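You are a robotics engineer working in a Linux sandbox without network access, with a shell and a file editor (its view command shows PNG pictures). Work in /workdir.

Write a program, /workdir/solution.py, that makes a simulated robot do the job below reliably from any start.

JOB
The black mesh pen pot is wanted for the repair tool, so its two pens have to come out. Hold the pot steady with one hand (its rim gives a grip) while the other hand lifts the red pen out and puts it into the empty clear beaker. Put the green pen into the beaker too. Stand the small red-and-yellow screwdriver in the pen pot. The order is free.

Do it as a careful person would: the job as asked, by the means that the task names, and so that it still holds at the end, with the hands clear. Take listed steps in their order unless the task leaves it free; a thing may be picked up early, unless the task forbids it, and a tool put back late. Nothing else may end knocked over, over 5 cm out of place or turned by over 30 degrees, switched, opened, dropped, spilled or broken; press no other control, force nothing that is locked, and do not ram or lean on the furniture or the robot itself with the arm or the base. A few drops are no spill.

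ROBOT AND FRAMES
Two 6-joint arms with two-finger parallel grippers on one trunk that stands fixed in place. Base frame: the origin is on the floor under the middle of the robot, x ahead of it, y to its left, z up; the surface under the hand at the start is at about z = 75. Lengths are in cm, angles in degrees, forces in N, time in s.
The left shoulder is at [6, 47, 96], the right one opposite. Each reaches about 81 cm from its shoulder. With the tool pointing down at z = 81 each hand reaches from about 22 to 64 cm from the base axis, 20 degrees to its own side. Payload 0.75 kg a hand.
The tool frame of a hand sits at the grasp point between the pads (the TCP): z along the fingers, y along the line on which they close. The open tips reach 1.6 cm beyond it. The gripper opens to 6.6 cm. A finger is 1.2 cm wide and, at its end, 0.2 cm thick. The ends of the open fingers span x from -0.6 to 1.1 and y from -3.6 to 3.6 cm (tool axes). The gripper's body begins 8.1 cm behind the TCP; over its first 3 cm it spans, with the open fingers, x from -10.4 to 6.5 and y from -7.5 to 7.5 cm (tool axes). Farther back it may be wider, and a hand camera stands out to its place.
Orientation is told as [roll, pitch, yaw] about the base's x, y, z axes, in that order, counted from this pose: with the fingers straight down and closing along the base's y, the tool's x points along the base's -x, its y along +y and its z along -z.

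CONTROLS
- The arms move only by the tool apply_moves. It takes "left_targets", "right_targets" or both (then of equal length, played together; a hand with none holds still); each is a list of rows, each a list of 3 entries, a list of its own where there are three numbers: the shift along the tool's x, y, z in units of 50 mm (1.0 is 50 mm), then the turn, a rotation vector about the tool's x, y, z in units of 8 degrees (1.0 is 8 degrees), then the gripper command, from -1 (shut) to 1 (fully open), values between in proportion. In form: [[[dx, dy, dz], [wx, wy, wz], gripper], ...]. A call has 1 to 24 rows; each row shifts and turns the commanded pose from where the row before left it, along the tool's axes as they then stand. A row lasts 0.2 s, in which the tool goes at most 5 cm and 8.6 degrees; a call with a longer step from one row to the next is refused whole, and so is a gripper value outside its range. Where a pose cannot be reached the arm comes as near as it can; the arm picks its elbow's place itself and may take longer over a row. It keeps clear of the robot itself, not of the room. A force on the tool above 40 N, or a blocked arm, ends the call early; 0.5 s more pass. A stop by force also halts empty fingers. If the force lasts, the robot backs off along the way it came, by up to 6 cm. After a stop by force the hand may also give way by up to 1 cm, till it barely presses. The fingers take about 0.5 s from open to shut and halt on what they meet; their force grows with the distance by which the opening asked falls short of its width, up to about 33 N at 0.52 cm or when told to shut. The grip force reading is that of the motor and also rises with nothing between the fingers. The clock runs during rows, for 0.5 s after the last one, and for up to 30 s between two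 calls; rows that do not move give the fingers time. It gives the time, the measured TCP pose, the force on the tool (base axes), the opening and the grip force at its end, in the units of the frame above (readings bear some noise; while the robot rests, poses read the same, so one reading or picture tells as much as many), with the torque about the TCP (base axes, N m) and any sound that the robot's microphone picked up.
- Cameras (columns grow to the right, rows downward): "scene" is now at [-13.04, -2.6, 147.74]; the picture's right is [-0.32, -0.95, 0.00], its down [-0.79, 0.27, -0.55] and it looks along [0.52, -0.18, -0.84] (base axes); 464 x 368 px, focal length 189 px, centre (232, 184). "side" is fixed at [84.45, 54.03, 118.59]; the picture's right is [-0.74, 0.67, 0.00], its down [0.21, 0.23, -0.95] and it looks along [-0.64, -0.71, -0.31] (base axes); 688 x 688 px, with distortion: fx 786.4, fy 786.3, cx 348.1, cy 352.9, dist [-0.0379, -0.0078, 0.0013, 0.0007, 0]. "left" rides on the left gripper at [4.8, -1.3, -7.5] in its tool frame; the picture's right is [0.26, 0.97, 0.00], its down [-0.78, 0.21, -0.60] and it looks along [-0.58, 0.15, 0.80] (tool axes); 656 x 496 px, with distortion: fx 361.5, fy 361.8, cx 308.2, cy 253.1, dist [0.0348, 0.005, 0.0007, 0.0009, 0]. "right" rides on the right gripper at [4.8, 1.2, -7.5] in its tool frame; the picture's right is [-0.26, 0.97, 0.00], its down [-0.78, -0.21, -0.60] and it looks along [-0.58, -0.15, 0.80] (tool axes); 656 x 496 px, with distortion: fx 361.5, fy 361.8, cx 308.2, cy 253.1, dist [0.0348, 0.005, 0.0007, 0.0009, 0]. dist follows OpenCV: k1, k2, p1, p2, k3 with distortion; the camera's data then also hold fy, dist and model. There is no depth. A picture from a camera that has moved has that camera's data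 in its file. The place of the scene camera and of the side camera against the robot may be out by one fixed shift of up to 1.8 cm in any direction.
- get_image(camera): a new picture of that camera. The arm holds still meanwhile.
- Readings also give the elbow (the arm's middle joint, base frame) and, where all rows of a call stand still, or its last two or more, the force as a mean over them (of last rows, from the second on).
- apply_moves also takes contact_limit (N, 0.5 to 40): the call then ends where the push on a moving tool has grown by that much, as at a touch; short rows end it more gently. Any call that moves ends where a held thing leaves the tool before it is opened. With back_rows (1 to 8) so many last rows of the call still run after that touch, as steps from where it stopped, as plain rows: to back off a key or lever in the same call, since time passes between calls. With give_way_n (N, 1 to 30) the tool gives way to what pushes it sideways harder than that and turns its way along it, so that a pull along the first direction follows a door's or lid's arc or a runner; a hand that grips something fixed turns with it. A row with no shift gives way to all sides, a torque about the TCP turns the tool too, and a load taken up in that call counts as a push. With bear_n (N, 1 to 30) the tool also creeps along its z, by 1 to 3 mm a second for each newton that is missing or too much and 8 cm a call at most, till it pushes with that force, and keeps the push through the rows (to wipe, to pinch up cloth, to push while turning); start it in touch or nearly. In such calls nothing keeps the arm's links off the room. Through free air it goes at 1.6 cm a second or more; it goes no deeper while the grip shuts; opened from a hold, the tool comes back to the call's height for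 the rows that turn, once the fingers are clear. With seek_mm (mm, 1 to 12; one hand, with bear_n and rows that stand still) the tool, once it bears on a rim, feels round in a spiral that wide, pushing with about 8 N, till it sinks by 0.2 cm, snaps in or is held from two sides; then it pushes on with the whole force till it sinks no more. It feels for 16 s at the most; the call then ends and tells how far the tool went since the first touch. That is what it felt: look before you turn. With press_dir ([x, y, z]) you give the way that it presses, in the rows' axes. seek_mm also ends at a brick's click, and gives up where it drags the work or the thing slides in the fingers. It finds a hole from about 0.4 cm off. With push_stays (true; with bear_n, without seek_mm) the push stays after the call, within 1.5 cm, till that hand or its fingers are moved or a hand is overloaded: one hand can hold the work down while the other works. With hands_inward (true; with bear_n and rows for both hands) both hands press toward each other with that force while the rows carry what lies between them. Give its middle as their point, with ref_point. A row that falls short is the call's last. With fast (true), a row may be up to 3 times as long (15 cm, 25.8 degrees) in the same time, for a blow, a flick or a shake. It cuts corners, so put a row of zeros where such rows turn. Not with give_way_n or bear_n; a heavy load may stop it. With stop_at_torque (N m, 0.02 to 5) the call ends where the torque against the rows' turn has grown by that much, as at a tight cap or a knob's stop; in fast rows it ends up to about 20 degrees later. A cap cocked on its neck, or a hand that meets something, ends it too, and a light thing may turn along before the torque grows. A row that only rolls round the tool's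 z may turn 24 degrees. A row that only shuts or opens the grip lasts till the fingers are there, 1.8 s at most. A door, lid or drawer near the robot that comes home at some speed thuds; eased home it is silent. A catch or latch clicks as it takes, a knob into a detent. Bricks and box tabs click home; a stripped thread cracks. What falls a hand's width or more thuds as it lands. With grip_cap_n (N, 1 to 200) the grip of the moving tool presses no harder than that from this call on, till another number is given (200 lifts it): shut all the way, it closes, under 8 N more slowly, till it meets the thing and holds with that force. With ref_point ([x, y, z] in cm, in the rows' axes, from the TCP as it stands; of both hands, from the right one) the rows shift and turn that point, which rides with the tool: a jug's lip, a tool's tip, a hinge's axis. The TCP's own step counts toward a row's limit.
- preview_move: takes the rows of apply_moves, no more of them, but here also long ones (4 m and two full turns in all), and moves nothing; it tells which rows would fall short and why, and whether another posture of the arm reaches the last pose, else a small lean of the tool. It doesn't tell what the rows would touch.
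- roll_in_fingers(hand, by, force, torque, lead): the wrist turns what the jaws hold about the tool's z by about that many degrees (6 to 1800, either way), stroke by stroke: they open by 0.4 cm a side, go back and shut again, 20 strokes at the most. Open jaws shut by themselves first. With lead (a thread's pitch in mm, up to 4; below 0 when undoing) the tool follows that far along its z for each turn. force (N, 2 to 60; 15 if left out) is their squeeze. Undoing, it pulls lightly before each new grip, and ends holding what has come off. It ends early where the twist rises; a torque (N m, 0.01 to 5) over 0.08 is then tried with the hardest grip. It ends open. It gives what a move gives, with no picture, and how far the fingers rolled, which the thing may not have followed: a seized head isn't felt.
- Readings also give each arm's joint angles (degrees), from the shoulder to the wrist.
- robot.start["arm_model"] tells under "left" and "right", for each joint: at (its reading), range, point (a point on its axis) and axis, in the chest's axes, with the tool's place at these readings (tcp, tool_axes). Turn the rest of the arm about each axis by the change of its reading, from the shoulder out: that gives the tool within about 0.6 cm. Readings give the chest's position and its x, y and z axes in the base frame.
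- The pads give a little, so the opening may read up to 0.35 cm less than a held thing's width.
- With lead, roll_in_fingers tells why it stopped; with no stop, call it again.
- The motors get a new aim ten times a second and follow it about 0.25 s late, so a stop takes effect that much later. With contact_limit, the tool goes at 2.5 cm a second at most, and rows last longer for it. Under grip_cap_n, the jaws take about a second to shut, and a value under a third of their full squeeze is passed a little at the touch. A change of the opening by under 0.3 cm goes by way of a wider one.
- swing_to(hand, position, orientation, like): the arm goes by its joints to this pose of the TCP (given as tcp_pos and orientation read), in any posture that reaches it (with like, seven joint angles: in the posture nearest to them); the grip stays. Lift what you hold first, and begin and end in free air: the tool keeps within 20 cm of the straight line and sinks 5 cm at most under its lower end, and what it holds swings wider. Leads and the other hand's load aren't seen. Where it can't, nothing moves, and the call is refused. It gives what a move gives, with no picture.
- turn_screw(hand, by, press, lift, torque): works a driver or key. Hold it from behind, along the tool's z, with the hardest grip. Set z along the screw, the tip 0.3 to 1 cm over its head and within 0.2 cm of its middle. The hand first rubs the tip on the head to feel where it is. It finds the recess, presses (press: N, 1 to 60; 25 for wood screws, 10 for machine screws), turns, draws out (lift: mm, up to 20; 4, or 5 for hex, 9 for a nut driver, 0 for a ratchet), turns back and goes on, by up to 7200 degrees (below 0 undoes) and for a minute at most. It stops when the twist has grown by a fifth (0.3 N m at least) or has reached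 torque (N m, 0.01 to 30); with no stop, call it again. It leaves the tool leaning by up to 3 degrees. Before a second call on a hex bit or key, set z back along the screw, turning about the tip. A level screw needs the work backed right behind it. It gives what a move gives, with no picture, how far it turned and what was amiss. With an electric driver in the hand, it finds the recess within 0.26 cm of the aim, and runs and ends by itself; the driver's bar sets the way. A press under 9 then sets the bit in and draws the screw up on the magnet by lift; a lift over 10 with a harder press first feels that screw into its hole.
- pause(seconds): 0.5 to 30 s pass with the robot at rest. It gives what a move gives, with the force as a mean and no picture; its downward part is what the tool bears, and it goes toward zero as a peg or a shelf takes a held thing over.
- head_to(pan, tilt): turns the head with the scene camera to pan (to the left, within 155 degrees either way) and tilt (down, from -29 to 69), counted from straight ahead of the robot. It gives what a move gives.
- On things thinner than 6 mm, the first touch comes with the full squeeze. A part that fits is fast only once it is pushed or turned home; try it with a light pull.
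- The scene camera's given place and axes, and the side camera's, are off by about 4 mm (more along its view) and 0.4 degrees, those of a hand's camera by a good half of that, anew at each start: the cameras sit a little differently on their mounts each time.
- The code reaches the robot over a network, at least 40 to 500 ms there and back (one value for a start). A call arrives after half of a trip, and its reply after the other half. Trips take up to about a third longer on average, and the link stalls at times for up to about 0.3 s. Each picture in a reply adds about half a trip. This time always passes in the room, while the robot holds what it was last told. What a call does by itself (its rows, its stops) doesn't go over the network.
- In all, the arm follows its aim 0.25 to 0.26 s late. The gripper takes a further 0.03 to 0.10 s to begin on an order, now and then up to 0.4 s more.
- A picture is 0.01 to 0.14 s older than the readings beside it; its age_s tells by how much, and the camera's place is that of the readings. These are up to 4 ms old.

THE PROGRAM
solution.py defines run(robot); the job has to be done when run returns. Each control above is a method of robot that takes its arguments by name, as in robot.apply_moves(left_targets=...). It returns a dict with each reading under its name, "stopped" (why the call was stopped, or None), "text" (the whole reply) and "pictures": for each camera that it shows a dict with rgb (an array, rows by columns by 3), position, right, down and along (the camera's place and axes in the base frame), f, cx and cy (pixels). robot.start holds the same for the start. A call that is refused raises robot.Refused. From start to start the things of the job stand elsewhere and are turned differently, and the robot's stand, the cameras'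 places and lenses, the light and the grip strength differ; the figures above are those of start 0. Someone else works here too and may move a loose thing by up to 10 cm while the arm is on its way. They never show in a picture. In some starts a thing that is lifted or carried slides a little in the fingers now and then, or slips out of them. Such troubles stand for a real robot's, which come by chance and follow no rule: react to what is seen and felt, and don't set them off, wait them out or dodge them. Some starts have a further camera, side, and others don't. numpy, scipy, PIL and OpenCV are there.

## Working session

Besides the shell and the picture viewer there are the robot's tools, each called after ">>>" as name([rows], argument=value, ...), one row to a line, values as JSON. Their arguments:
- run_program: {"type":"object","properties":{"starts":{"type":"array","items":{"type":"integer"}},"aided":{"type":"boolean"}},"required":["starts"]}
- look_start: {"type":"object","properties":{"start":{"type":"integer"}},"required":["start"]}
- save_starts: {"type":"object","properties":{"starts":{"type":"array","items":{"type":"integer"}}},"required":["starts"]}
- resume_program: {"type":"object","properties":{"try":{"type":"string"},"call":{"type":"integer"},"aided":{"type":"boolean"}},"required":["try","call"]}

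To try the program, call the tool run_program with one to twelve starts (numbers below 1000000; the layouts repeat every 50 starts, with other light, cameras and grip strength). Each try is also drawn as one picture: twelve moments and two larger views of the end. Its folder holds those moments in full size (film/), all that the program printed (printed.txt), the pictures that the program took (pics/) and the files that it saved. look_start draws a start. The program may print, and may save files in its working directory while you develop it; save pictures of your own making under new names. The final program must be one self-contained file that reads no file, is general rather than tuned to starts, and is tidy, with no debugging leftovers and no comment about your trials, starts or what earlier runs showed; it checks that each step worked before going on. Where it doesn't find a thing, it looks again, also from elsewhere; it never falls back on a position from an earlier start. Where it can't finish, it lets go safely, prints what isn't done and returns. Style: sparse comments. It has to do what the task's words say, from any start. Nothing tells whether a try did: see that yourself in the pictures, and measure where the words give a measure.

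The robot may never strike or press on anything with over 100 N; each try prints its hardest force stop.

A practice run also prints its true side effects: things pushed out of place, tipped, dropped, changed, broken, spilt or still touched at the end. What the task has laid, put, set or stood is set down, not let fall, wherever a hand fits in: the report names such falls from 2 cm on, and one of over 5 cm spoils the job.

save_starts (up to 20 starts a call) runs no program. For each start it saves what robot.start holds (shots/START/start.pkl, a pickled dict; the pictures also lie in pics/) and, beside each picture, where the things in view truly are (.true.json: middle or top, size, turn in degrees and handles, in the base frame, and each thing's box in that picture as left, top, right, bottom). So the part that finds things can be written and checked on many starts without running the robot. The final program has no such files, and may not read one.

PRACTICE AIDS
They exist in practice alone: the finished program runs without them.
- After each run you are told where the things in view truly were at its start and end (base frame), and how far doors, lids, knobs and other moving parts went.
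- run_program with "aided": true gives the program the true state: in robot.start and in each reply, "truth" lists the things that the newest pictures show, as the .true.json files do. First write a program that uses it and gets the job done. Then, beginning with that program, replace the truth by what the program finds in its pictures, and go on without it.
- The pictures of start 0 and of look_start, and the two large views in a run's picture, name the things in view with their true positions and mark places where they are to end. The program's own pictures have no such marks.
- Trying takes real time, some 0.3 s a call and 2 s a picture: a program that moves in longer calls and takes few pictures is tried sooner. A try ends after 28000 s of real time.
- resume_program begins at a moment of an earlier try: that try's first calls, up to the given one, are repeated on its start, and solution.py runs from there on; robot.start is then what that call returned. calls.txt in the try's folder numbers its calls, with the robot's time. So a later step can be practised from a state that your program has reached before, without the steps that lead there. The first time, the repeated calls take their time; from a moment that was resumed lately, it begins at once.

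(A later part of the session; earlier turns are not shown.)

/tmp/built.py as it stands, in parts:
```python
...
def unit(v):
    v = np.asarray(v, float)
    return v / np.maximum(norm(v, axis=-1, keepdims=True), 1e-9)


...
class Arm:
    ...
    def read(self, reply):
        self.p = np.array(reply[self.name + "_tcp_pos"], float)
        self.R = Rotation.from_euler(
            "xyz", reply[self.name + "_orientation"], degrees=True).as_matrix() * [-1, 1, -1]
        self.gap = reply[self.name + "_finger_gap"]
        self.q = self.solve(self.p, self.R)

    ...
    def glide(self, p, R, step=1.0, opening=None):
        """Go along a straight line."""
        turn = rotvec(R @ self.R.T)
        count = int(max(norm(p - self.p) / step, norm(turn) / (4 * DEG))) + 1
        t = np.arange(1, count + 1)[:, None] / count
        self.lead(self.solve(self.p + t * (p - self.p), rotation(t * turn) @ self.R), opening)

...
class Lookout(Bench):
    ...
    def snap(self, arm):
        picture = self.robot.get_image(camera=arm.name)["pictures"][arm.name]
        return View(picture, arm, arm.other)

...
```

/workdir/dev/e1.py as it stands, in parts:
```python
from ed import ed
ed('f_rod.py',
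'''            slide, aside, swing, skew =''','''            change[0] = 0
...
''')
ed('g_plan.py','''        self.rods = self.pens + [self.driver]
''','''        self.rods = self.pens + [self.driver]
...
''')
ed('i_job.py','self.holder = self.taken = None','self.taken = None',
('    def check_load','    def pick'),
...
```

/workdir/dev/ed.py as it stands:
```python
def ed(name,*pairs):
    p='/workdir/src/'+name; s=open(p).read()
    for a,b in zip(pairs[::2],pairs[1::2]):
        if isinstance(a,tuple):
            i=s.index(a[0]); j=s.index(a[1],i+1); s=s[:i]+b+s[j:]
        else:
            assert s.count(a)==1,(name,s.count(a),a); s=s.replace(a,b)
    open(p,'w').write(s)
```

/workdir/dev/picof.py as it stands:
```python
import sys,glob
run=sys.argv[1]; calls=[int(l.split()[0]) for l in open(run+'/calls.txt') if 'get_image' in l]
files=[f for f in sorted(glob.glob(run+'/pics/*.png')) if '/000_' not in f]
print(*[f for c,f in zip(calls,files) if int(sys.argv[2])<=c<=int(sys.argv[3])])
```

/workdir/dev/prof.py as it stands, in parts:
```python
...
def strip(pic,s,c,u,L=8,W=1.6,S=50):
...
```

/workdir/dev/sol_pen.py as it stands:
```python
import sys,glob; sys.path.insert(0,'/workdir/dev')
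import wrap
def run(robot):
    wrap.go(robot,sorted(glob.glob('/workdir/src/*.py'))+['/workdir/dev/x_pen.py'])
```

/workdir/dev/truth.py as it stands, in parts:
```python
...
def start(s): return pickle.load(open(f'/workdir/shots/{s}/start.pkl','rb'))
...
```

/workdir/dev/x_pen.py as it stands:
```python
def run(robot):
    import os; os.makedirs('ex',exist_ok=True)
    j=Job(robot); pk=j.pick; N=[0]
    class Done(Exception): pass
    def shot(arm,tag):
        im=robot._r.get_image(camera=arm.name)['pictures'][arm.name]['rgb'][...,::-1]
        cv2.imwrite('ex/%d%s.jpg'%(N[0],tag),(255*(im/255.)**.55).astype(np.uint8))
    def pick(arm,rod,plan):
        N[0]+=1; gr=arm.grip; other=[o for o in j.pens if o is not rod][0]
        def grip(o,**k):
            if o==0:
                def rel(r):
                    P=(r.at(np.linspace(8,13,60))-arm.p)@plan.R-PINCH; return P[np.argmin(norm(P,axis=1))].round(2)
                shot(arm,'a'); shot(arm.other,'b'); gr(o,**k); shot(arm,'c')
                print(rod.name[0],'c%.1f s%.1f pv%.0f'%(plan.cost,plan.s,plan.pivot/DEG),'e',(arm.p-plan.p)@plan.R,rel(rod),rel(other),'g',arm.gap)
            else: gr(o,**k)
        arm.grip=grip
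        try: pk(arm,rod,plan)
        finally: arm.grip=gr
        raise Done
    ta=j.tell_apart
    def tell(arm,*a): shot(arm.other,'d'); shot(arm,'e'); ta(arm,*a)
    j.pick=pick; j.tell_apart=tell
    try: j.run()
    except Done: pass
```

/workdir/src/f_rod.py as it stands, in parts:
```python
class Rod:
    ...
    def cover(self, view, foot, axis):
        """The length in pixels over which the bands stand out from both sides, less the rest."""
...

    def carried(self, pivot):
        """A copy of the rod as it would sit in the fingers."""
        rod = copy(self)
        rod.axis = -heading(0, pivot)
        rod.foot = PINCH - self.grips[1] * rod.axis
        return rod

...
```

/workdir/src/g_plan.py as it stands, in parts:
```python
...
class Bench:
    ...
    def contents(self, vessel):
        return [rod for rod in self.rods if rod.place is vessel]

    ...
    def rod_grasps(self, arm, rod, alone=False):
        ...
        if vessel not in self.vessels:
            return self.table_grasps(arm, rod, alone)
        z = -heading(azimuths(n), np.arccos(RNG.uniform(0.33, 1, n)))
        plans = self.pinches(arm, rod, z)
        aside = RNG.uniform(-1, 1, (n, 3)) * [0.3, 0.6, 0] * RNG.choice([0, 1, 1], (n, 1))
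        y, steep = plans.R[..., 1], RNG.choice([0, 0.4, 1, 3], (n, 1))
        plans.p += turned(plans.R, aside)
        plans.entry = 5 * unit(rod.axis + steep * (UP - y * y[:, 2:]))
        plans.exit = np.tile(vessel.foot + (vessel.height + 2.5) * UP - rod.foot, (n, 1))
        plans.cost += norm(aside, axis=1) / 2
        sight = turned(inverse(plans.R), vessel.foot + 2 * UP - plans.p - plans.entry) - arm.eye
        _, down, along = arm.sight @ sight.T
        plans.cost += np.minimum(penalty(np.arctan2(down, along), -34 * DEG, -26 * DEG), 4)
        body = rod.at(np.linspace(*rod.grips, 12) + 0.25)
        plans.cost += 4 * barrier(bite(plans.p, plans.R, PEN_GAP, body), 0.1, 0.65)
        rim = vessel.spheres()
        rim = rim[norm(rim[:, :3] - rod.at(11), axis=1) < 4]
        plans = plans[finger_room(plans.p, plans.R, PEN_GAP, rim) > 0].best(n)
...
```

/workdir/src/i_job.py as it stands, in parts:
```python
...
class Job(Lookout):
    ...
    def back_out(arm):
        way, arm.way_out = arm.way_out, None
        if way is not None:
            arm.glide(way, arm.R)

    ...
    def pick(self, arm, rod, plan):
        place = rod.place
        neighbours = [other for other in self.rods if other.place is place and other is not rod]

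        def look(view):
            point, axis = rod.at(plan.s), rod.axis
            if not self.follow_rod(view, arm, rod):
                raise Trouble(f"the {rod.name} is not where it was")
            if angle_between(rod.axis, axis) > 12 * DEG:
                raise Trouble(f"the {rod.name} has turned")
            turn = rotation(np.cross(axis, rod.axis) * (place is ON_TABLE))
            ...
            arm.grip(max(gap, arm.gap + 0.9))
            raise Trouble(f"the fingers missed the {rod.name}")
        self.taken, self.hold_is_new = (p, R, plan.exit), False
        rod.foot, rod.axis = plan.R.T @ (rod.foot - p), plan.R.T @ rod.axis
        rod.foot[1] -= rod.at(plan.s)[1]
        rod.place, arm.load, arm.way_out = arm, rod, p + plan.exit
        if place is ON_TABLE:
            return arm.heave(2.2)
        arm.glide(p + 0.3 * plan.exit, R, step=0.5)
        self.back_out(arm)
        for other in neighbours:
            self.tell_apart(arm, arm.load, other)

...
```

View /tmp/a.png

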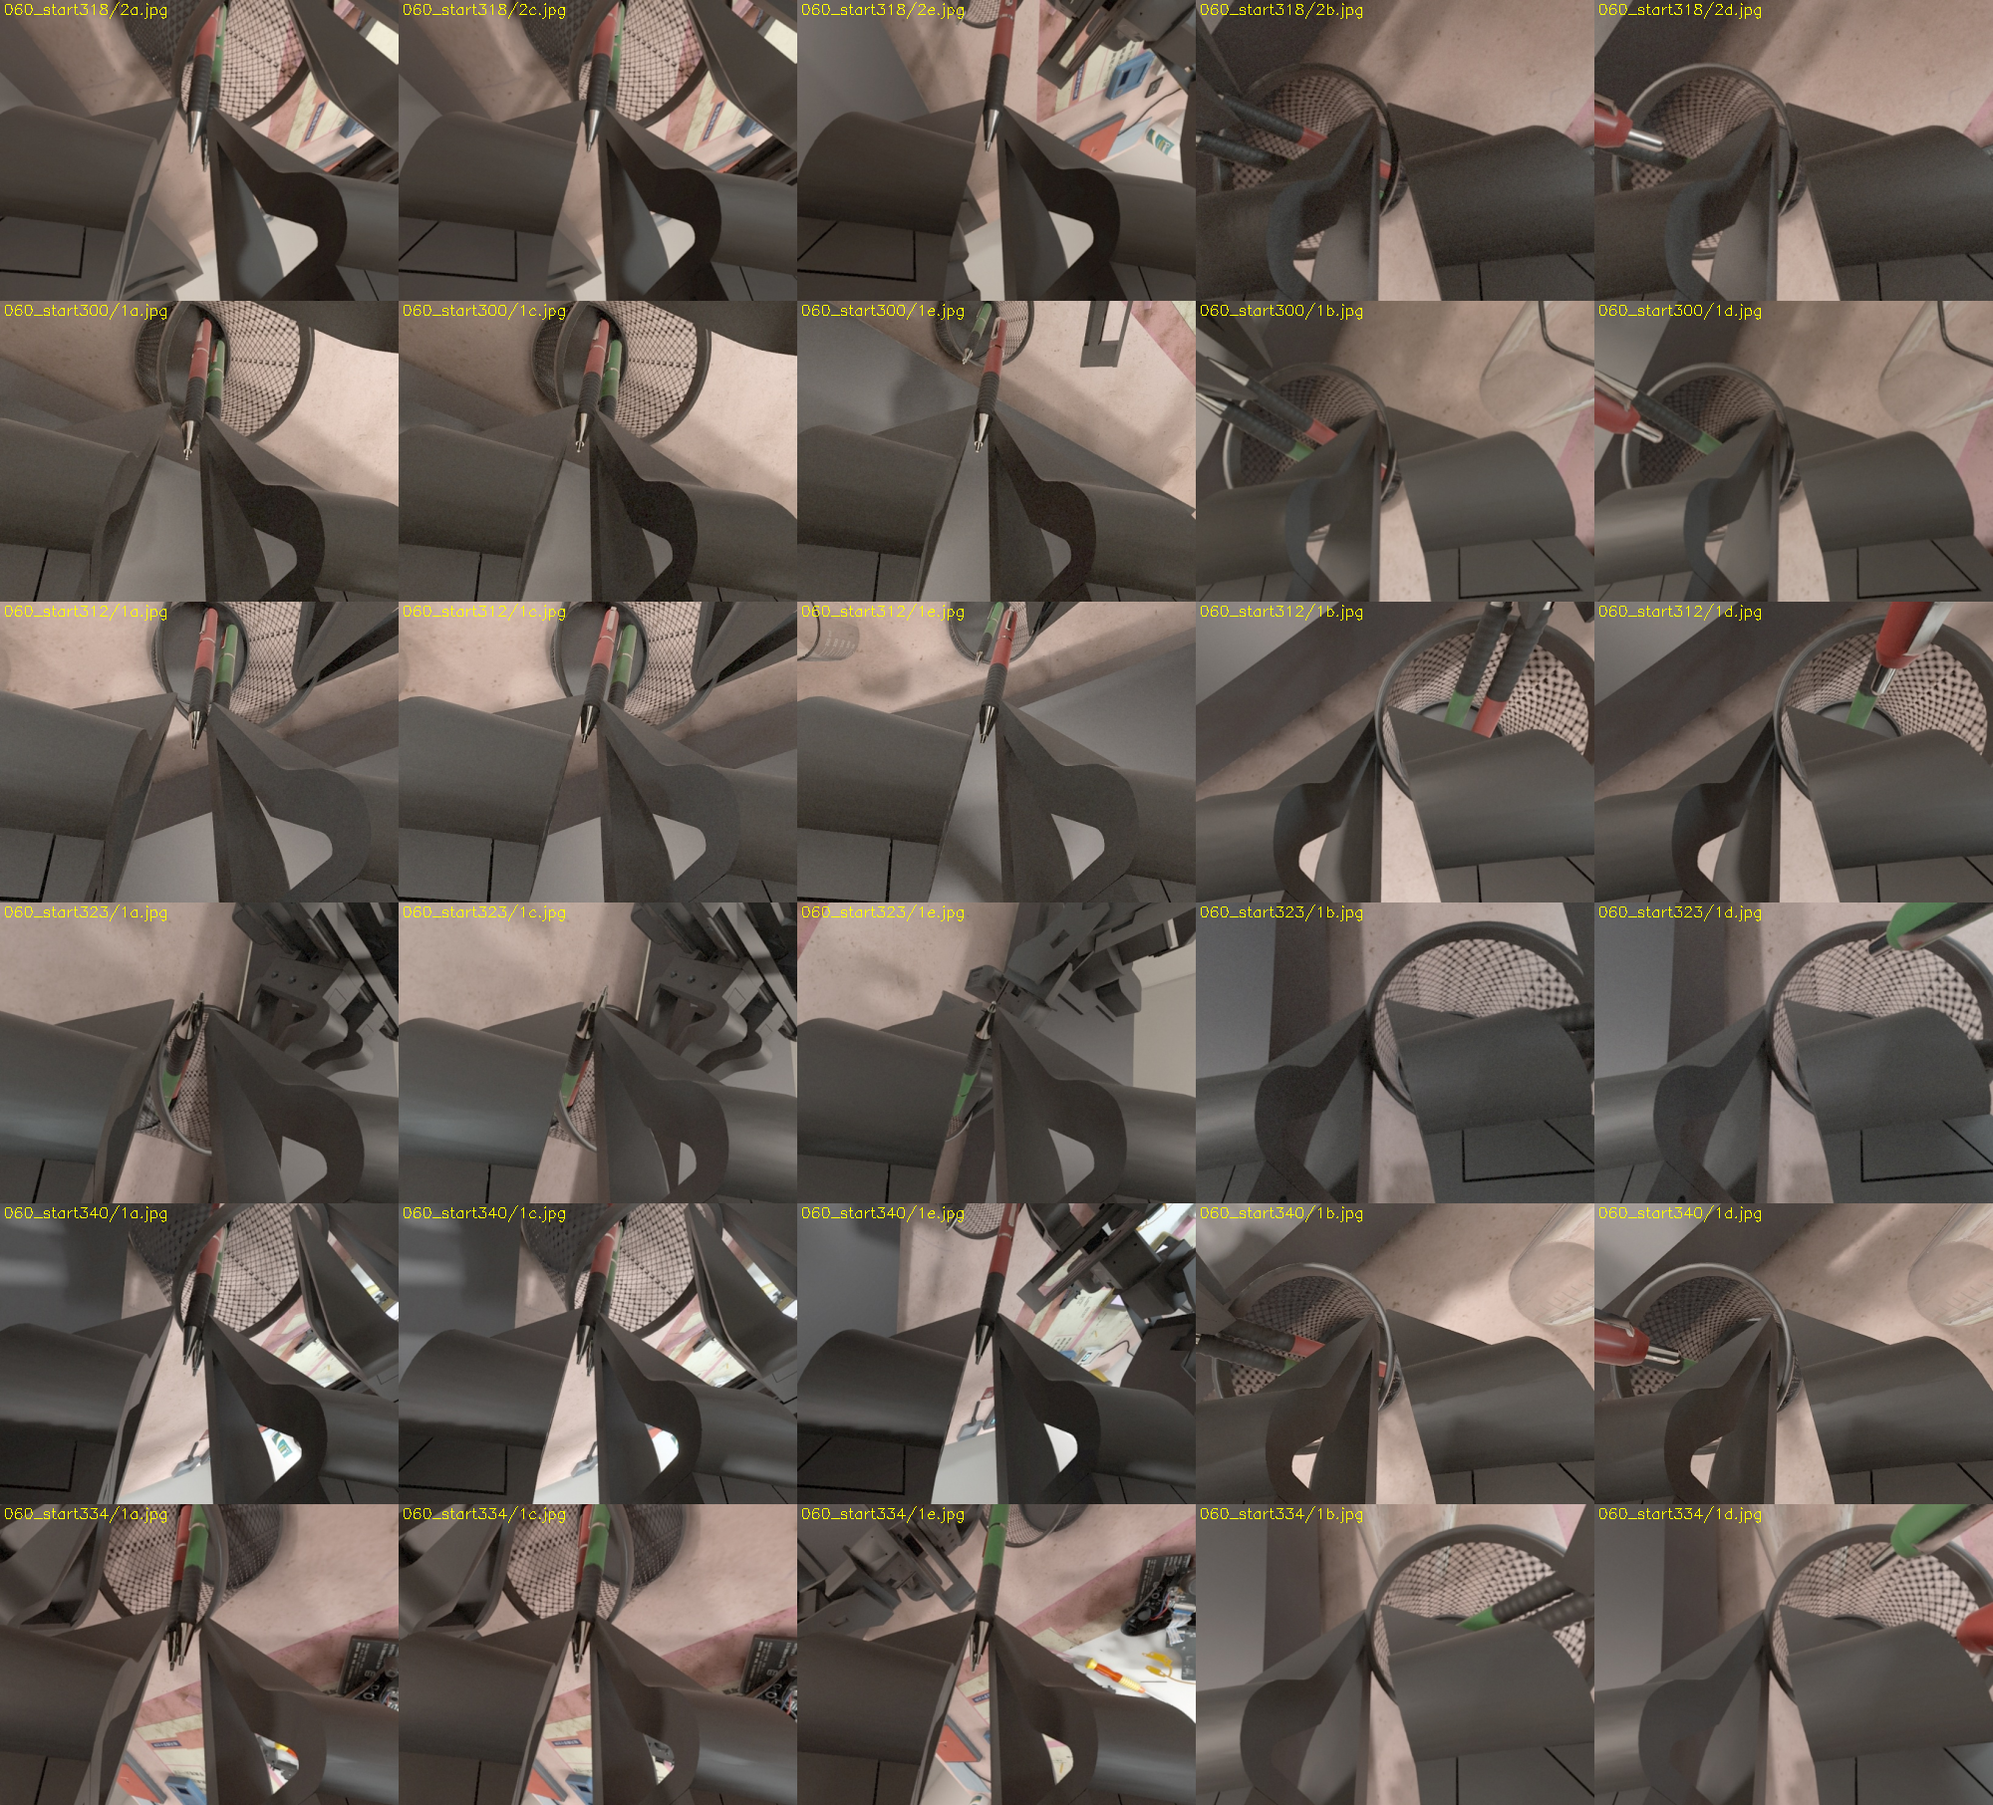

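```bash
cd /workdir && for s in 300 312 323 340; do echo $s; sed -n 26,72p runs/059_start$s/calls.txt | awk '{printf "%s:%.1f%s ",$1,$2-p,($4=="get_image"?"I":""); p=$2}'; echo; done; sed -n 115,172p src/h_look.py; cat > solution.py <<'E'
import cv2,numpy as np
def run(robot):
    print(robot.start['left_finger_gap'],robot.start['right_finger_gap'])
    im=np.hstack([robot.get_image(camera=c)['pictures'][c]['rgb'][...,::-1] for c in('left','right')])
    cv2.imwrite('both.jpg',(255*(im/255.)**.55).astype(np.uint8))
E
```

```text
300
26:66.7 27:1.6 28:1.6 29:1.6 30:3.3 31:5.9 32:4.6 33:0.1I 34:2.9 35:0.1I 36:17.5 37:0.1I 38:1.8 39:0.0I 40:1.8 41:1.6 42:1.2 43:1.3 44:0.1I 45:1.8 46:1.6 47:1.6 48:1.6 49:1.6 50:6.6 51:2.1 52:2.2 53:4.2 54:0.1I 55:4.7 56:0.1I 57:17.4 58:0.1I 59:1.9 60:0.1I 61:1.7 62:1.4 63:0.1I 64:2.3 65:1.4 66:1.6 67:1.6 68:2.0 69:2.6 70:2.9 71:0.1I 72:0.3I 
312
26:79.4 27:2.1 28:2.0 29:3.4 30:5.7 31:0.6I 32:19.3 33:5.8 34:2.9 35:0.5I 36:2.5 37:0.5I 38:2.5 39:2.0 40:1.6 41:1.6 42:0.6I 43:2.8 44:2.1 45:2.0 46:2.0 47:2.4 48:2.5 49:2.6 50:2.7 51:0.5I 52:4.7 53:0.6I 54:19.1 55:5.8 56:3.5 57:0.5I 58:4.5 59:0.5I 60:16.0 61:0.5I 62:2.7 63:0.5I 64:2.4 65:0.5I 66:2.4 67:0.6I 68:2.5 69:2.1 70:1.6 71:1.7 72:0.5I 
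323
26:76.4I 27:2.7 28:0.2I 29:2.1 30:0.3I 31:1.9 32:1.5 33:1.3 34:1.8 35:1.5 36:1.7 37:1.7 38:2.9 39:5.5 40:0.2I 41:15.3 42:0.2I 43:2.2 44:0.3I 45:1.9 46:0.2I 47:2.1 48:2.2 49:1.7 50:1.3 51:1.7 52:1.8 53:1.7 54:1.7 55:2.1 56:2.7 57:3.2 58:0.2I 59:0.5I 60:6.8 61:1.6 62:0.2I 63:4.3 64:0.2I 65:1.8 66:0.2I 67:1.8 68:3.0 69:0.2I 70:2.2 71:1.7 72:1.5 
340
26:69.9 27:3.1 28:5.6 29:3.4 30:0.2I 31:3.8 32:0.2I 33:4.1 34:0.1I 35:14.5 36:0.2I 37:2.0 38:0.1I 39:1.9 40:1.5 41:1.3 42:1.3 43:0.1I 44:1.9 45:1.3 46:1.6 47:1.7 48:1.9 49:1.4 50:2.1 51:2.1 52:2.2 53:3.4 54:0.1I 55:2.9 56:0.2I 57:5.7 58:0.2I 59:16.2 60:0.2I 61:1.9 62:0.2I 63:2.0 64:1.6 65:1.3 66:0.2I 67:2.3 68:1.6 69:1.7 70:1.4 71:2.1 72:2.5 
    def scan(self, arms, spots, level):
        """Yields pictures of spots on the table, each from the nearer free arm."""
        for spot in spots:
            point = np.r_[spot[:2], level]
            arm = self.nearest(arms, point)
            try:
                yield self.look_at(arm, point, 34, (0, 40)), arm, point
            except NoRoom:
                continue

    def find_vessel(self, arms, vessel):
        for view, arm, point in self.scan(arms, NEAR_SPOTS, TABLE + vessel.height):
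            if self.spot_vessel(view, arm, vessel, point):
                view = self.look_at(arm, vessel.foot + vessel.height * UP, 22, (0, 50))
                if self.spot_vessel(view, arm, vessel):
                    return
                vessel.foot = None
        raise NoRoom(f"the {vessel.name} was not found")

    def look_into(self, arm, vessel, rods, least=0.42):
        """Renew the places of those rods that stand in the vessel."""
        shunned, best = [rod.axis for rod in self.contents(vessel)], dict.fromkeys(rods, 0)
        seen = {rod: [rod.axis] for rod in self.contents(vessel) if rod not in self.unconfirmed}
        for lean in (10, 25, 45) if vessel is self.pot else (30, 40, 55):
            view = self.inspect(arm, vessel, lean, shunned=shunned)
            for rod in rods:
                sure = [other for other in rods if other is not rod and best[other] > 0.55]
                x, quality = rod.fit_standing(view, vessel, arm.tilt, sure)
                if rod in seen and quality > least:
                    # A fit that leans another way than before is doubted till it is seen twice.
                    if angle_between(seen[rod], x[3:] - x[:3]).min() > 20 * DEG:
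                        quality = least + 0.1 * quality
                    seen[rod].append(x[3:] - x[:3])
                if quality > max(best[rod], least):
                    rod.put(x, vessel)
                    best[rod] = quality
            if all(quality > least + 0.13 for quality in best.values()):
                return
            shunned.append(view.eye - vessel.foot - 6 * UP)
        for rod in rods:
            rod.place = vessel if best[rod] else None

    def find_rod(self, arms, rod):
        lost = [other for other in self.pens if other.place is None] if rod in self.pens else [rod]
        if rod in self.pens or rod.foot is not None:
            for vessel in self.vessels:
                lost = [other for other in lost if other.place is None]
                self.look_into(self.nearest(arms, vessel.foot), vessel, lost)
                if rod.place:
                    return
        spots = FAR_SPOTS + NEAR_SPOTS
        if rod.foot is not None:
            spots = [rod.foot] + sorted(spots, key=lambda spot: norm(spot - rod.foot[:2]))
        for view, arm, point in self.scan(arms, spots, TABLE):
            if self.spot_lying(view, rod, point, 25, least=0.38):
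                if self.spot_lying(self.look_at(arm, rod.at(7), 22, (0, 50)), rod, rod.at(7), 8):
                    return
        raise Trouble(f"the {rod.name} was not found")
```

>>> resume_program(try="059_start300", call=50)

```text
start 300: the program ran to its end; ended at 129 s after 2 calls; force stops 0; side effects: pen red is still touched; pen pot is still touched; picture: runs/061_start300/film.png
truly, at the start (base frame, cm): pen pot middle [23.3, -1.8, 79.9], turned 169.0 degrees; pen middle [22.7, -0.8, 81.4], turned 169.0 degrees; beaker top [33.5, 9.8, 75.4], turned 55.0 degrees; pen middle [22.4, -2.6, 81.4], turned 166.0 degrees; red screwdriver middle [53.1, -12.2, 75.7], turned -151.0 degrees; pen pot top [23.3, -1.8, 75.4], turned 169.0 degrees; lab beaker middle [33.4, 9.7, 79.7], turned 55.0 degrees; thumb stick middle [42.6, -2.0, 78.2], turned to -0.0 degrees (shut 0.0, open 20.0); thumb stick middle [48.7, 1.1, 78.3], turned to -0.0 degrees (shut 0.0, open 20.0); opened gamepad middle [46.6, -1.6, 76.6], turned -90.0 degrees; ribbon cable middle [45.4, -4.3, 77.7], turned to 0.1 degrees (shut 0.0, open 50.0); worn battery pack middle [41.8, -4.4, 75.3], turned -34.0 degrees; ribbon loop middle [47.1, -5.3, 78.1], turned to -0.0 degrees (shut 0.0, open 50.0); flex tail middle [52.3, -2.4, 78.4], turned to -0.0 degrees (shut 0.0, open 50.0); key board middle [50.6, -4.1, 77.2], turned -90.0 degrees; flex contact pad middle [49.6, -7.6, 78.3], turned to 1.5 degrees (shut 0.0, open 50.0)
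truly, at the end (base frame, cm): pen pot middle [23.9, -2.0, 79.9], turned 174.0 degrees; pen middle [23.3, -1.1, 81.6], turned 173.0 degrees; beaker top [33.5, 9.8, 75.4], turned 55.0 degrees; pen middle [23.1, -2.4, 81.3], turned 165.0 degrees; red screwdriver middle [53.1, -12.2, 75.7], turned -151.0 degrees; pen pot top [23.9, -2.0, 75.4], turned 174.0 degrees; lab beaker middle [33.4, 9.7, 79.7], turned 55.0 degrees; thumb stick middle [42.6, -2.0, 78.2], turned to -0.0 degrees (shut 0.0, open 20.0); worn battery pack middle [41.8, -4.4, 75.3], turned -34.0 degrees; ribbon cable middle [45.4, -4.3, 77.7], turned to 0.1 degrees (shut 0.0, open 50.0); opened gamepad middle [46.6, -1.6, 76.6], turned -90.0 degrees; ribbon loop middle [47.1, -5.3, 78.1], turned to -0.0 degrees (shut 0.0, open 50.0); thumb stick middle [48.7, 1.1, 78.3], turned to -0.0 degrees (shut 0.0, open 20.0); flex contact pad middle [49.6, -7.6, 78.3], turned to 1.5 degrees (shut 0.0, open 50.0); key board middle [50.6, -4.1, 77.2], turned -90.0 degrees; flex tail middle [52.3, -2.4, 78.4], turned to -0.0 degrees (shut 0.0, open 50.0)
truly, parts that move: thumb stick turns from 0 (shut) to 20 (open) degrees: -0 at the start, -0 to -0 on the way, -0 at the end; thumb stick turns from 0 (shut) to 20 (open) degrees: -0 at the start, -0 to -0 on the way, -0 at the end; ribbon cable turns from 0 (shut) to 50 (open) degrees: 0.1 at the start, 0.1 to 0.1 on the way, 0.1 at the end; ribbon loop turns from 0 (shut) to 50 (open) degrees: -0 at the start, -0 to -0 on the way, -0 at the end; flex tail turns from 0 (shut) to 50 (open) degrees: -0 at the start, -0 to -0 on the way, -0 at the end; flex contact pad turns from 0 (shut) to 50 (open) degrees: 1.5 at the start, 1.5 to 1.5 on the way, 1.5 at the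 end; tweezer leg turns from 0 (shut) to 4 (open) degrees: -0 at the start, -0 to -0 on the way, -0 at the end; test key slides from 0 (shut) to 2 (open) mm: -0 at the start, -0 to -0 on the way, -0 at the end
1.12 0.55
```

>>> resume_program(try="059_start312", call=47)

```text
start 312: the program ran to its end; ended at 146 s after 2 calls; force stops 0; side effects: pen pot is still touched; picture: runs/062_start312/film.png
truly, at the start (base frame, cm): pen pot middle [27.0, -9.1, 79.9], turned 134.0 degrees; pen middle [27.1, -8.0, 81.4], turned 135.0 degrees; beaker top [31.7, 8.0, 75.4], turned -55.0 degrees; pen middle [25.8, -9.3, 81.4], turned 131.0 degrees; red screwdriver middle [53.1, -12.2, 75.7], turned -151.0 degrees; pen pot top [27.0, -9.1, 75.4], turned 134.0 degrees; lab beaker middle [31.6, 8.1, 79.7], turned -55.0 degrees; thumb stick middle [42.6, -2.0, 78.2], turned to -0.0 degrees (shut 0.0, open 20.0); thumb stick middle [48.7, 1.1, 78.3], turned to -0.0 degrees (shut 0.0, open 20.0); ribbon cable middle [45.4, -4.3, 77.7], turned to 0.1 degrees (shut 0.0, open 50.0); ribbon loop middle [47.1, -5.3, 78.1], turned to -0.0 degrees (shut 0.0, open 50.0); opened gamepad middle [46.6, -1.7, 76.6], turned -90.0 degrees; worn battery pack middle [41.8, -4.4, 75.3], turned -34.0 degrees; flex tail middle [52.3, -2.4, 78.4], turned to -0.0 degrees (shut 0.0, open 50.0); flex contact pad middle [49.6, -7.7, 78.3], turned to 1.5 degrees (shut 0.0, open 50.0); key board middle [50.6, -4.1, 77.2], turned -90.0 degrees
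truly, at the end (base frame, cm): pen pot middle [26.9, -9.1, 79.9], turned 135.0 degrees; pen middle [26.7, -8.3, 81.3], turned 141.0 degrees; beaker top [31.7, 8.0, 75.4], turned -55.0 degrees; pen middle [25.7, -9.4, 81.4], turned 134.0 degrees; red screwdriver middle [53.1, -12.2, 75.7], turned -151.0 degrees; pen pot top [26.9, -9.1, 75.4], turned 135.0 degrees; lab beaker middle [31.6, 8.1, 79.7], turned -55.0 degrees; thumb stick middle [42.6, -2.0, 78.2], turned to -0.0 degrees (shut 0.0, open 20.0); worn battery pack middle [41.8, -4.4, 75.3], turned -34.0 degrees; pair of tweezers middle [43.2, -19.9, 75.5], turned -134.0 degrees; tweezer leg middle [42.8, -21.1, 75.5], turned to -0.0 degrees (shut 0.0, open 4.0); ribbon cable middle [45.4, -4.3, 77.7], turned to 0.1 degrees (shut 0.0, open 50.0); ribbon loop middle [47.1, -5.3, 78.1], turned to -0.0 degrees (shut 0.0, open 50.0); swivel cap middle [47.9, -15.1, 75.8], turned to -0.0 degrees (shut 0.0, open 360.0); opened gamepad middle [46.6, -1.7, 76.6], turned -90.0 degrees; flex contact pad middle [49.6, -7.7, 78.3], turned to 1.5 degrees (shut 0.0, open 50.0)
truly, parts that move: thumb stick turns from 0 (shut) to 20 (open) degrees: -0 at the start, -0 to -0 on the way, -0 at the end; thumb stick turns from 0 (shut) to 20 (open) degrees: -0 at the start, -0 to -0 on the way, -0 at the end; ribbon cable turns from 0 (shut) to 50 (open) degrees: 0.1 at the start, 0.1 to 0.1 on the way, 0.1 at the end; ribbon loop turns from 0 (shut) to 50 (open) degrees: -0 at the start, -0 to -0 on the way, -0 at the end; flex tail turns from 0 (shut) to 50 (open) degrees: -0 at the start, -0 to -0 on the way, -0 at the end; flex contact pad turns from 0 (shut) to 50 (open) degrees: 1.5 at the start, 1.5 to 1.5 on the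 way, 1.5 at the end; tweezer leg turns from 0 (shut) to 4 (open) degrees: -0 at the start, -0 to -0 on the way, -0 at the end; iron's power key slides from 0 (shut) to 2 (open) mm: -0 at the start, -0 to -0 on the way, -0 at the end
0.0 0.53
```

>>> resume_program(try="059_start340", call=50)

```text
start 340: the program ran to its end; ended at 126 s after 2 calls; force stops 0; side effects: pen pot is still touched; picture: runs/063_start340/film.png
truly, at the start (base frame, cm): pen pot middle [24.2, -3.1, 79.9], turned -145.0 degrees; pen middle [23.1, -2.8, 81.4], turned -144.0 degrees; beaker top [28.5, 13.2, 75.4], turned 27.0 degrees; pen middle [24.2, -4.3, 81.4], turned -148.0 degrees; red screwdriver middle [58.1, -7.2, 75.7], turned -151.0 degrees; pen pot top [24.2, -3.1, 75.4], turned -145.0 degrees; lab beaker middle [28.3, 13.1, 79.7], turned 27.0 degrees; pair of tweezers middle [48.2, -14.9, 75.5], turned -134.0 degrees; tweezer leg middle [47.8, -16.1, 75.5], turned to -0.0 degrees (shut 0.0, open 4.0); thumb stick middle [47.6, 3.0, 78.2], turned to -0.0 degrees (shut 0.0, open 20.0); ribbon cable middle [50.4, 0.7, 77.7], turned to 0.1 degrees (shut 0.0, open 50.0); worn battery pack middle [46.8, 0.6, 75.3], turned -34.0 degrees; ribbon loop middle [52.1, -0.3, 78.1], turned to -0.0 degrees (shut 0.0, open 50.0); swivel cap middle [52.9, -10.1, 75.8], turned to -0.0 degrees (shut 0.0, open 360.0); flex contact pad middle [54.6, -2.6, 78.3], turned to 1.5 degrees (shut 0.0, open 50.0); inner frame middle [54.3, -14.3, 75.7], turned -123.0 degrees
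truly, at the end (base frame, cm): pen pot middle [24.0, -3.1, 79.9], turned -150.0 degrees; pen middle [23.5, -3.3, 81.3], turned -138.0 degrees; beaker top [28.5, 13.2, 75.4], turned 27.0 degrees; pen middle [24.1, -4.4, 81.4], turned -146.0 degrees; red screwdriver middle [58.1, -7.2, 75.7], turned -151.0 degrees; pen pot top [24.0, -3.1, 75.4], turned -150.0 degrees; lab beaker middle [28.3, 13.1, 79.7], turned 27.0 degrees; thumb stick middle [47.6, 3.0, 78.2], turned to -0.0 degrees (shut 0.0, open 20.0); worn battery pack middle [46.8, 0.6, 75.3], turned -34.0 degrees; ribbon cable middle [50.4, 0.7, 77.7], turned to 0.1 degrees (shut 0.0, open 50.0); ribbon loop middle [52.1, -0.3, 78.1], turned to -0.0 degrees (shut 0.0, open 50.0); opened gamepad middle [51.6, 3.4, 76.6], turned -90.0 degrees; pair of tweezers middle [48.2, -14.9, 75.5], turned -134.0 degrees; tweezer leg middle [47.8, -16.1, 75.5], turned to -0.0 degrees (shut 0.0, open 4.0); thumb stick middle [53.7, 6.1, 78.3], turned to -0.0 degrees (shut 0.0, open 20.0); flex contact pad middle [54.6, -2.6, 78.3], turned to 1.5 degrees (shut 0.0, open 50.0)
truly, parts that move: tweezer leg turns from 0 (shut) to 4 (open) degrees: -0 at the start, -0 to -0 on the way, -0 at the end; thumb stick turns from 0 (shut) to 20 (open) degrees: -0 at the start, -0 to -0 on the way, -0 at the end; ribbon cable turns from 0 (shut) to 50 (open) degrees: 0.1 at the start, 0.1 to 0.1 on the way, 0.1 at the end; ribbon loop turns from 0 (shut) to 50 (open) degrees: -0 at the start, -0 to -0 on the way, -0 at the end; swivel cap turns from 0 (shut) to 360 (open) degrees: -0 at the start, -0 to -0 on the way, -0 at the end; flex contact pad turns from 0 (shut) to 50 (open) degrees: 1.5 at the start, 1.5 to 1.5 on the way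, 1.5 at the end; thumb stick turns from 0 (shut) to 20 (open) degrees: -0 at the start, -0 to -0 on the way, -0 at the end; thumb stick turns from 0 (shut) to 20 (open) degrees: -0 at the start, -0 to -0 on the way, -0 at the end
0.0 0.59
```

```bash
cd /workdir && python - <<'E'
import cv2,numpy as np,subprocess
rows=[]
for r,s,c in (('061',300,44),('062',312,42),('063',340,43)):
    f=subprocess.check_output(['python','dev/picof.py',f'runs/059_start{s}',str(c),str(c)]).decode().split()[0]
    a=(255*(cv2.imread(f)/255.)**.55).astype(np.uint8); b=cv2.imread(f'runs/{r}_start{s}/both.jpg')
    z=lambda im:cv2.resize(im[:280,170:480],None,fx=496/280,fy=496/280)
    rows.append(np.hstack([z(a),z(b),b[:,656:]]))
cv2.imwrite('/tmp/a.png',np.vstack(rows))
E
```

```text
(no output)
```

View /tmp/a.png

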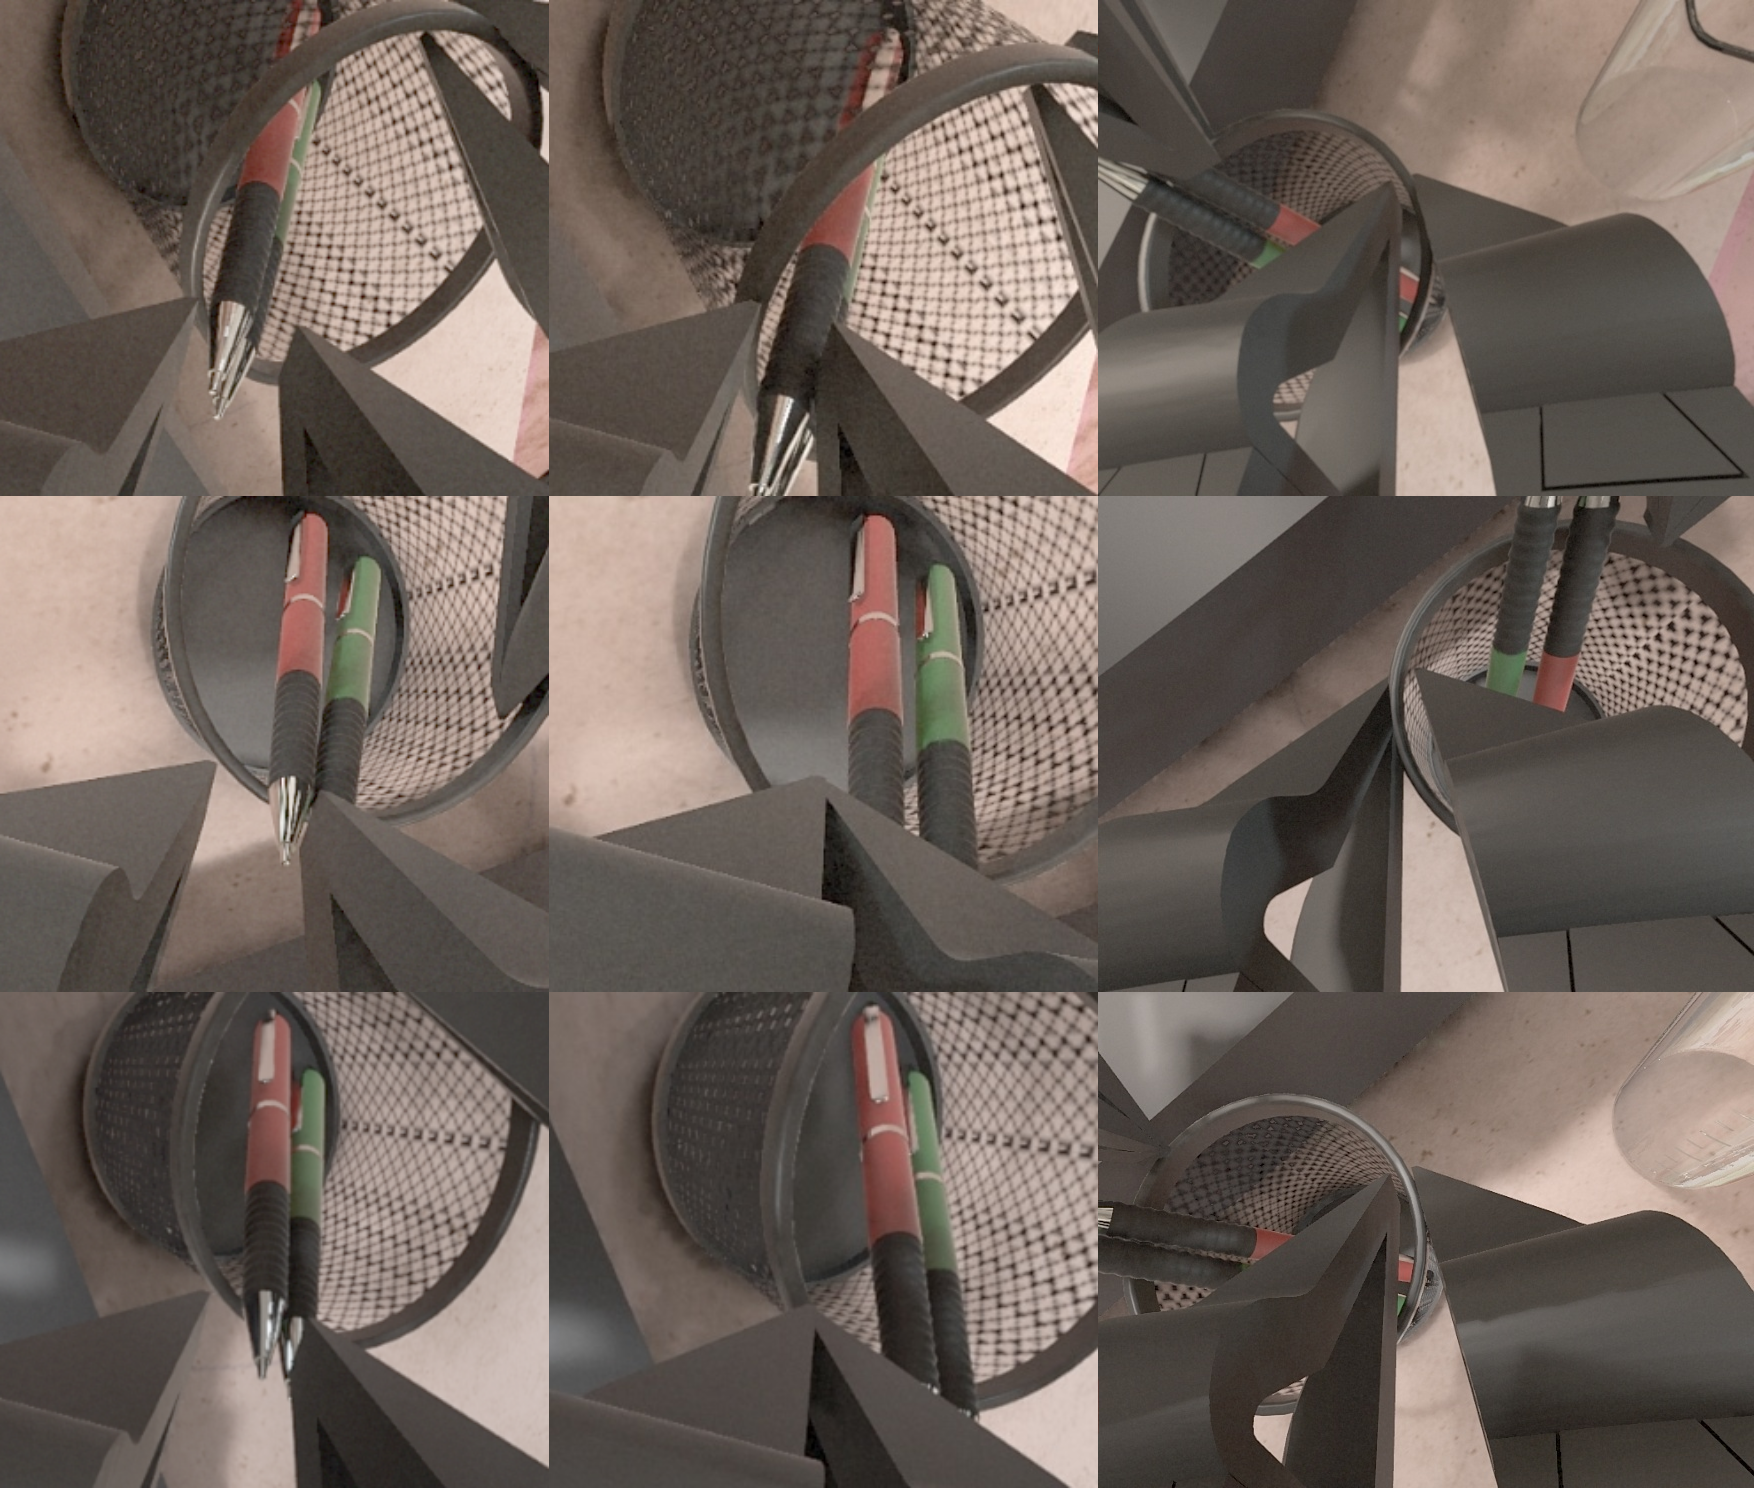

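```bash
cd /workdir && cat > dev/pengaps.py <<'E'
import glob,re,sys
rows=[]
for f in sorted(glob.glob('runs/*/trace.txt')):
    if int(f[5:8])<int(sys.argv[1]): continue
    cur=None
    for l in open(f):
        m=re.search(r' pick (\w+) (\w+) pen cost ([\d.]+) s ([\d.]+) pivot (-?\d+)',l)
        if m: cur=dict(run=f[5:-10],pen=m[2][0],s=float(m[4]),pv=int(m[5]),gap=None,ev=[],sw=[]); rows.append(cur); continue
        if ' pick ' in l or 'hold_pot' in l: cur=None
        if cur is None: continue
        m=re.search(r'grip \w+ ([\d.]+) gap ([\d.]+)',l)
        if m and float(m[1])==0 and cur['gap'] is None: cur['gap']=float(m[2])
        elif m and cur['gap'] and abs(float(m[1])-1.9)<.01 and not cur['ev']: cur['ev'].append('ok')
        m=re.search(r'held %s\w+ pen cover (\d+) s [\d.]+ pv (-?\d+)'%cur['pen'],l)
        if m and int(m[1])>15: cur['sw'].append(int(m[2])-cur['pv'])
        if 'PRINT Setback' in l and 'ok' not in cur['ev']: cur['ev'].append('slip' if 'left the' in l or 'not in the fi' in l else l.split('Setback: ')[1][4:26].strip())
rows=[r for r in rows if r['gap'] is not None]
print(len(rows))
rows.sort(key=lambda r:r['gap'])
ok=[r for r in rows if r['ev']==['ok'] and max(map(abs,r['sw']+[0]))<9]
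print(' '.join('%.2f(%d)'%(r['gap'],r['pv']) for r in ok))
for r in rows:
    if r not in ok and r['ev']: print(*r.values())
E
python dev/pengaps.py 20
```

```text
153
0.27(-11) 0.40(-50) 0.41(10) 0.49(10) 0.59(-61) 0.61(-89) 0.63(13) 0.67(10) 0.68(15) 0.70(14) 0.71(-48) 0.71(-48) 0.72(43) 0.72(-52) 0.72(18) 0.72(16) 0.72(17) 0.73(13) 0.73(-73) 0.73(13) 0.73(26) 0.74(-70) 0.74(12) 0.74(-57) 0.74(-75) 0.74(20) 0.74(22) 0.74(12) 0.74(11) 0.74(15) 0.74(9) 0.75(-52) 0.75(20) 0.75(18) 0.75(17) 0.75(27) 0.75(10) 0.75(13) 0.75(18) 0.75(17) 0.75(26) 0.75(16) 0.76(28) 0.76(24) 0.76(23) 0.76(-65) 0.76(8) 0.76(11) 0.76(-53) 0.76(24) 0.76(22) 0.77(25) 0.77(-49) 0.77(21) 0.77(24) 0.77(13) 0.77(9) 0.78(-51) 0.78(27) 0.78(-77) 0.78(-69) 0.78(-76) 0.78(16) 0.78(11) 0.78(-67) 0.78(-61) 0.78(18) 0.78(22) 0.78(18) 0.78(17) 0.78(17) 0.78(-83) 0.78(-83) 0.78(23) 0.78(-78) 0.78(15) 0.78(13) 0.78(22) 0.78(14) 0.78(13) 0.78(8) 0.78(24) 0.78(19) 0.78(9) 0.78(26) 0.78(12) 0.78(18) 0.78(24) 0.78(24) 0.78(21) 0.78(6) 0.78(21) 0.78(15) 0.78(21) 0.78(23) 0.79(24) 0.79(19) 0.79(24) 0.79(-64) 0.79(-43) 0.79(-77) 0.79(15) 0.80(-64) 0.80(10) 0.80(25) 0.80(27) 0.80(18) 0.81(23) 0.81(23) 0.82(30) 0.84(63) 0.92(23) 1.08(24)
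021_start23 g 12.2 -70 0.0 ['fingers missed the gre'] []
025_start84 r 12.1 -51 0.0 ['fingers missed the red'] []
027_start16 r 12.1 8 0.0 ['fingers missed the red'] []
029_start30 r 12.1 8 0.0 ['fingers missed the red'] []
038_start104 r 11.9 -35 0.0 ['fingers missed the red'] []
038_start106 r 12.2 11 0.0 ['fingers missed the red'] []
038_start114 g 12.2 24 0.0 ['fingers missed the gre'] []
039_start120 r 12.1 19 0.0 ['fingers missed the red'] []
023_start1 g 11.9 19 0.71 ['slip', 'slip'] [2, 4]
024_start25 r 12.2 12 0.72 ['slip', 'slip'] []
029_start26 r 12.2 24 0.73 ['beaker is not under th'] [0, -2, -2, -2, -3, -3, -3]
039_start120 r 12.2 14 0.73 ['beaker is not under th'] [2, 2, 2, 1, 1, 1, 1, 1]
021_start7 r 12.1 15 0.74 ['ok'] [9, 9, 9]
030_start77 r 12.1 21 0.75 ['slip', 'slip'] []
038_start107 r 11.8 25 0.75 ['ok'] [7, 4, 6, 10, 10]
039_start129 g 12.1 10 0.75 ['beaker is not under th'] [-1, -1, -1, -1, -1, -2, -2]
025_start15 g 12.1 15 0.78 ['ok'] [-12, -12, -12]
025_start84 r 12.0 -48 0.78 ['red pen has turned in'] [-2, -34, -1, -1, -36]
027_start19 r 12.1 22 0.78 ['ok'] [12, 11, 5, 4]
027_start21 g 12.1 20 0.78 ['right arm stopped: sto', 'right arm stopped: sto'] [-2, -3, -2, -2, -2, -2, -2, -2, -2, -2]
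029_start29 r 12.1 13 0.78 ['ok'] [5, 9, 9, 8]
029_start30 r 12.2 16 0.78 ['ree pose over the beak'] [-2, -2, -3, -2, -2]
030_start77 r 12.0 11 0.78 ['ok'] [-7, -13, -13]
023_start38 r 12.2 -63 0.8 ['left arm stopped: stop', 'slip', 'slip', 'red pen was not found.', 'red pen was not found.', 'red pen was not found.', 'red pen was not found.', 'red pen was not found.'] [-1]
024_start25 g 12.2 27 0.8 ['thing is in the way of'] [1, 6, 5, 5, 4, 4, 4]
029_start24 r 12.1 23 0.81 ['beaker is not under th', 'beaker is not where it', 'green pen is not where'] [9, 5, 5, 5, 5, 6, 7, 7]
026_start84 g 11.9 30 1.16 ['fingers missed the gre'] []
020_start4 r 12.2 23 1.22 ['fingers missed the red'] []
025_start84 g 11.9 30 1.26 ['fingers missed the gre'] []
021_start13 r 12.2 19 1.33 ['fingers missed the red'] []
021_start13 r 12.2 24 1.33 ['fingers missed the red'] []
021_start13 r 12.1 24 1.43 ['fingers missed the red'] []
039_start129 r 12.2 22 1.46 ['fingers missed the red'] []
021_start13 g 11.8 12 1.6 ['fingers missed the gre'] []
```

```bash
cd /workdir/dev && python - <<'E'
from ed import ed
ed('f_rod.py','''    def carried(self, pivot):''','''    def cover_near(self, view, shift):
        """The most cover that the rod has about where a shift would have taken it."""
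        foot = self.foot + shift + RNG.normal(0, 1.1, (4000, 3))
        return self.cover(view, foot, unit(self.axis + RNG.normal(0, 0.08, foot.shape))).max()

    def carried(self, pivot):''')
ed('g_plan.py','''        plans.exit = np.tile(vessel.foot + (vessel.height + 2.5) * UP - rod.foot, (n, 1))
''','''        feet = np.mean([other.foot for other in self.contents(vessel)], axis=0)
        plans.exit = np.tile(vessel.foot + (vessel.height + 2.5) * UP - feet, (n, 1))
''')
ed('i_job.py','''        arm.glide(p + 0.3 * plan.exit, R, step=0.5)
        self.back_out(arm)
''','''        arm.glide(p + 0.62 * plan.exit, R, step=0.6)
        if self.holder and neighbours:
            view = self.snap(self.holder)
            print("near", [int(r.cover_near(view, arm.p - p)) for r in (was, *neighbours)])
        self.back_out(arm)
''','''        place = rod.place
        neighbours =''','''        place, was = rod.place, copy(rod)
        neighbours =''')
s=open('x_pen.py').read()
s=s.replace("shot(arm,'a'); shot(arm.other,'b'); gr(o,**k); shot(arm,'c')","j.snap(arm); gr(o,**k)").replace("j.pick=pick; j.tell_apart=tell","j.pick=pick")
open('x_pen.py','w').write(s)
E
cp sol_pen.py ../solution.py
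```

```text
(no output)
```

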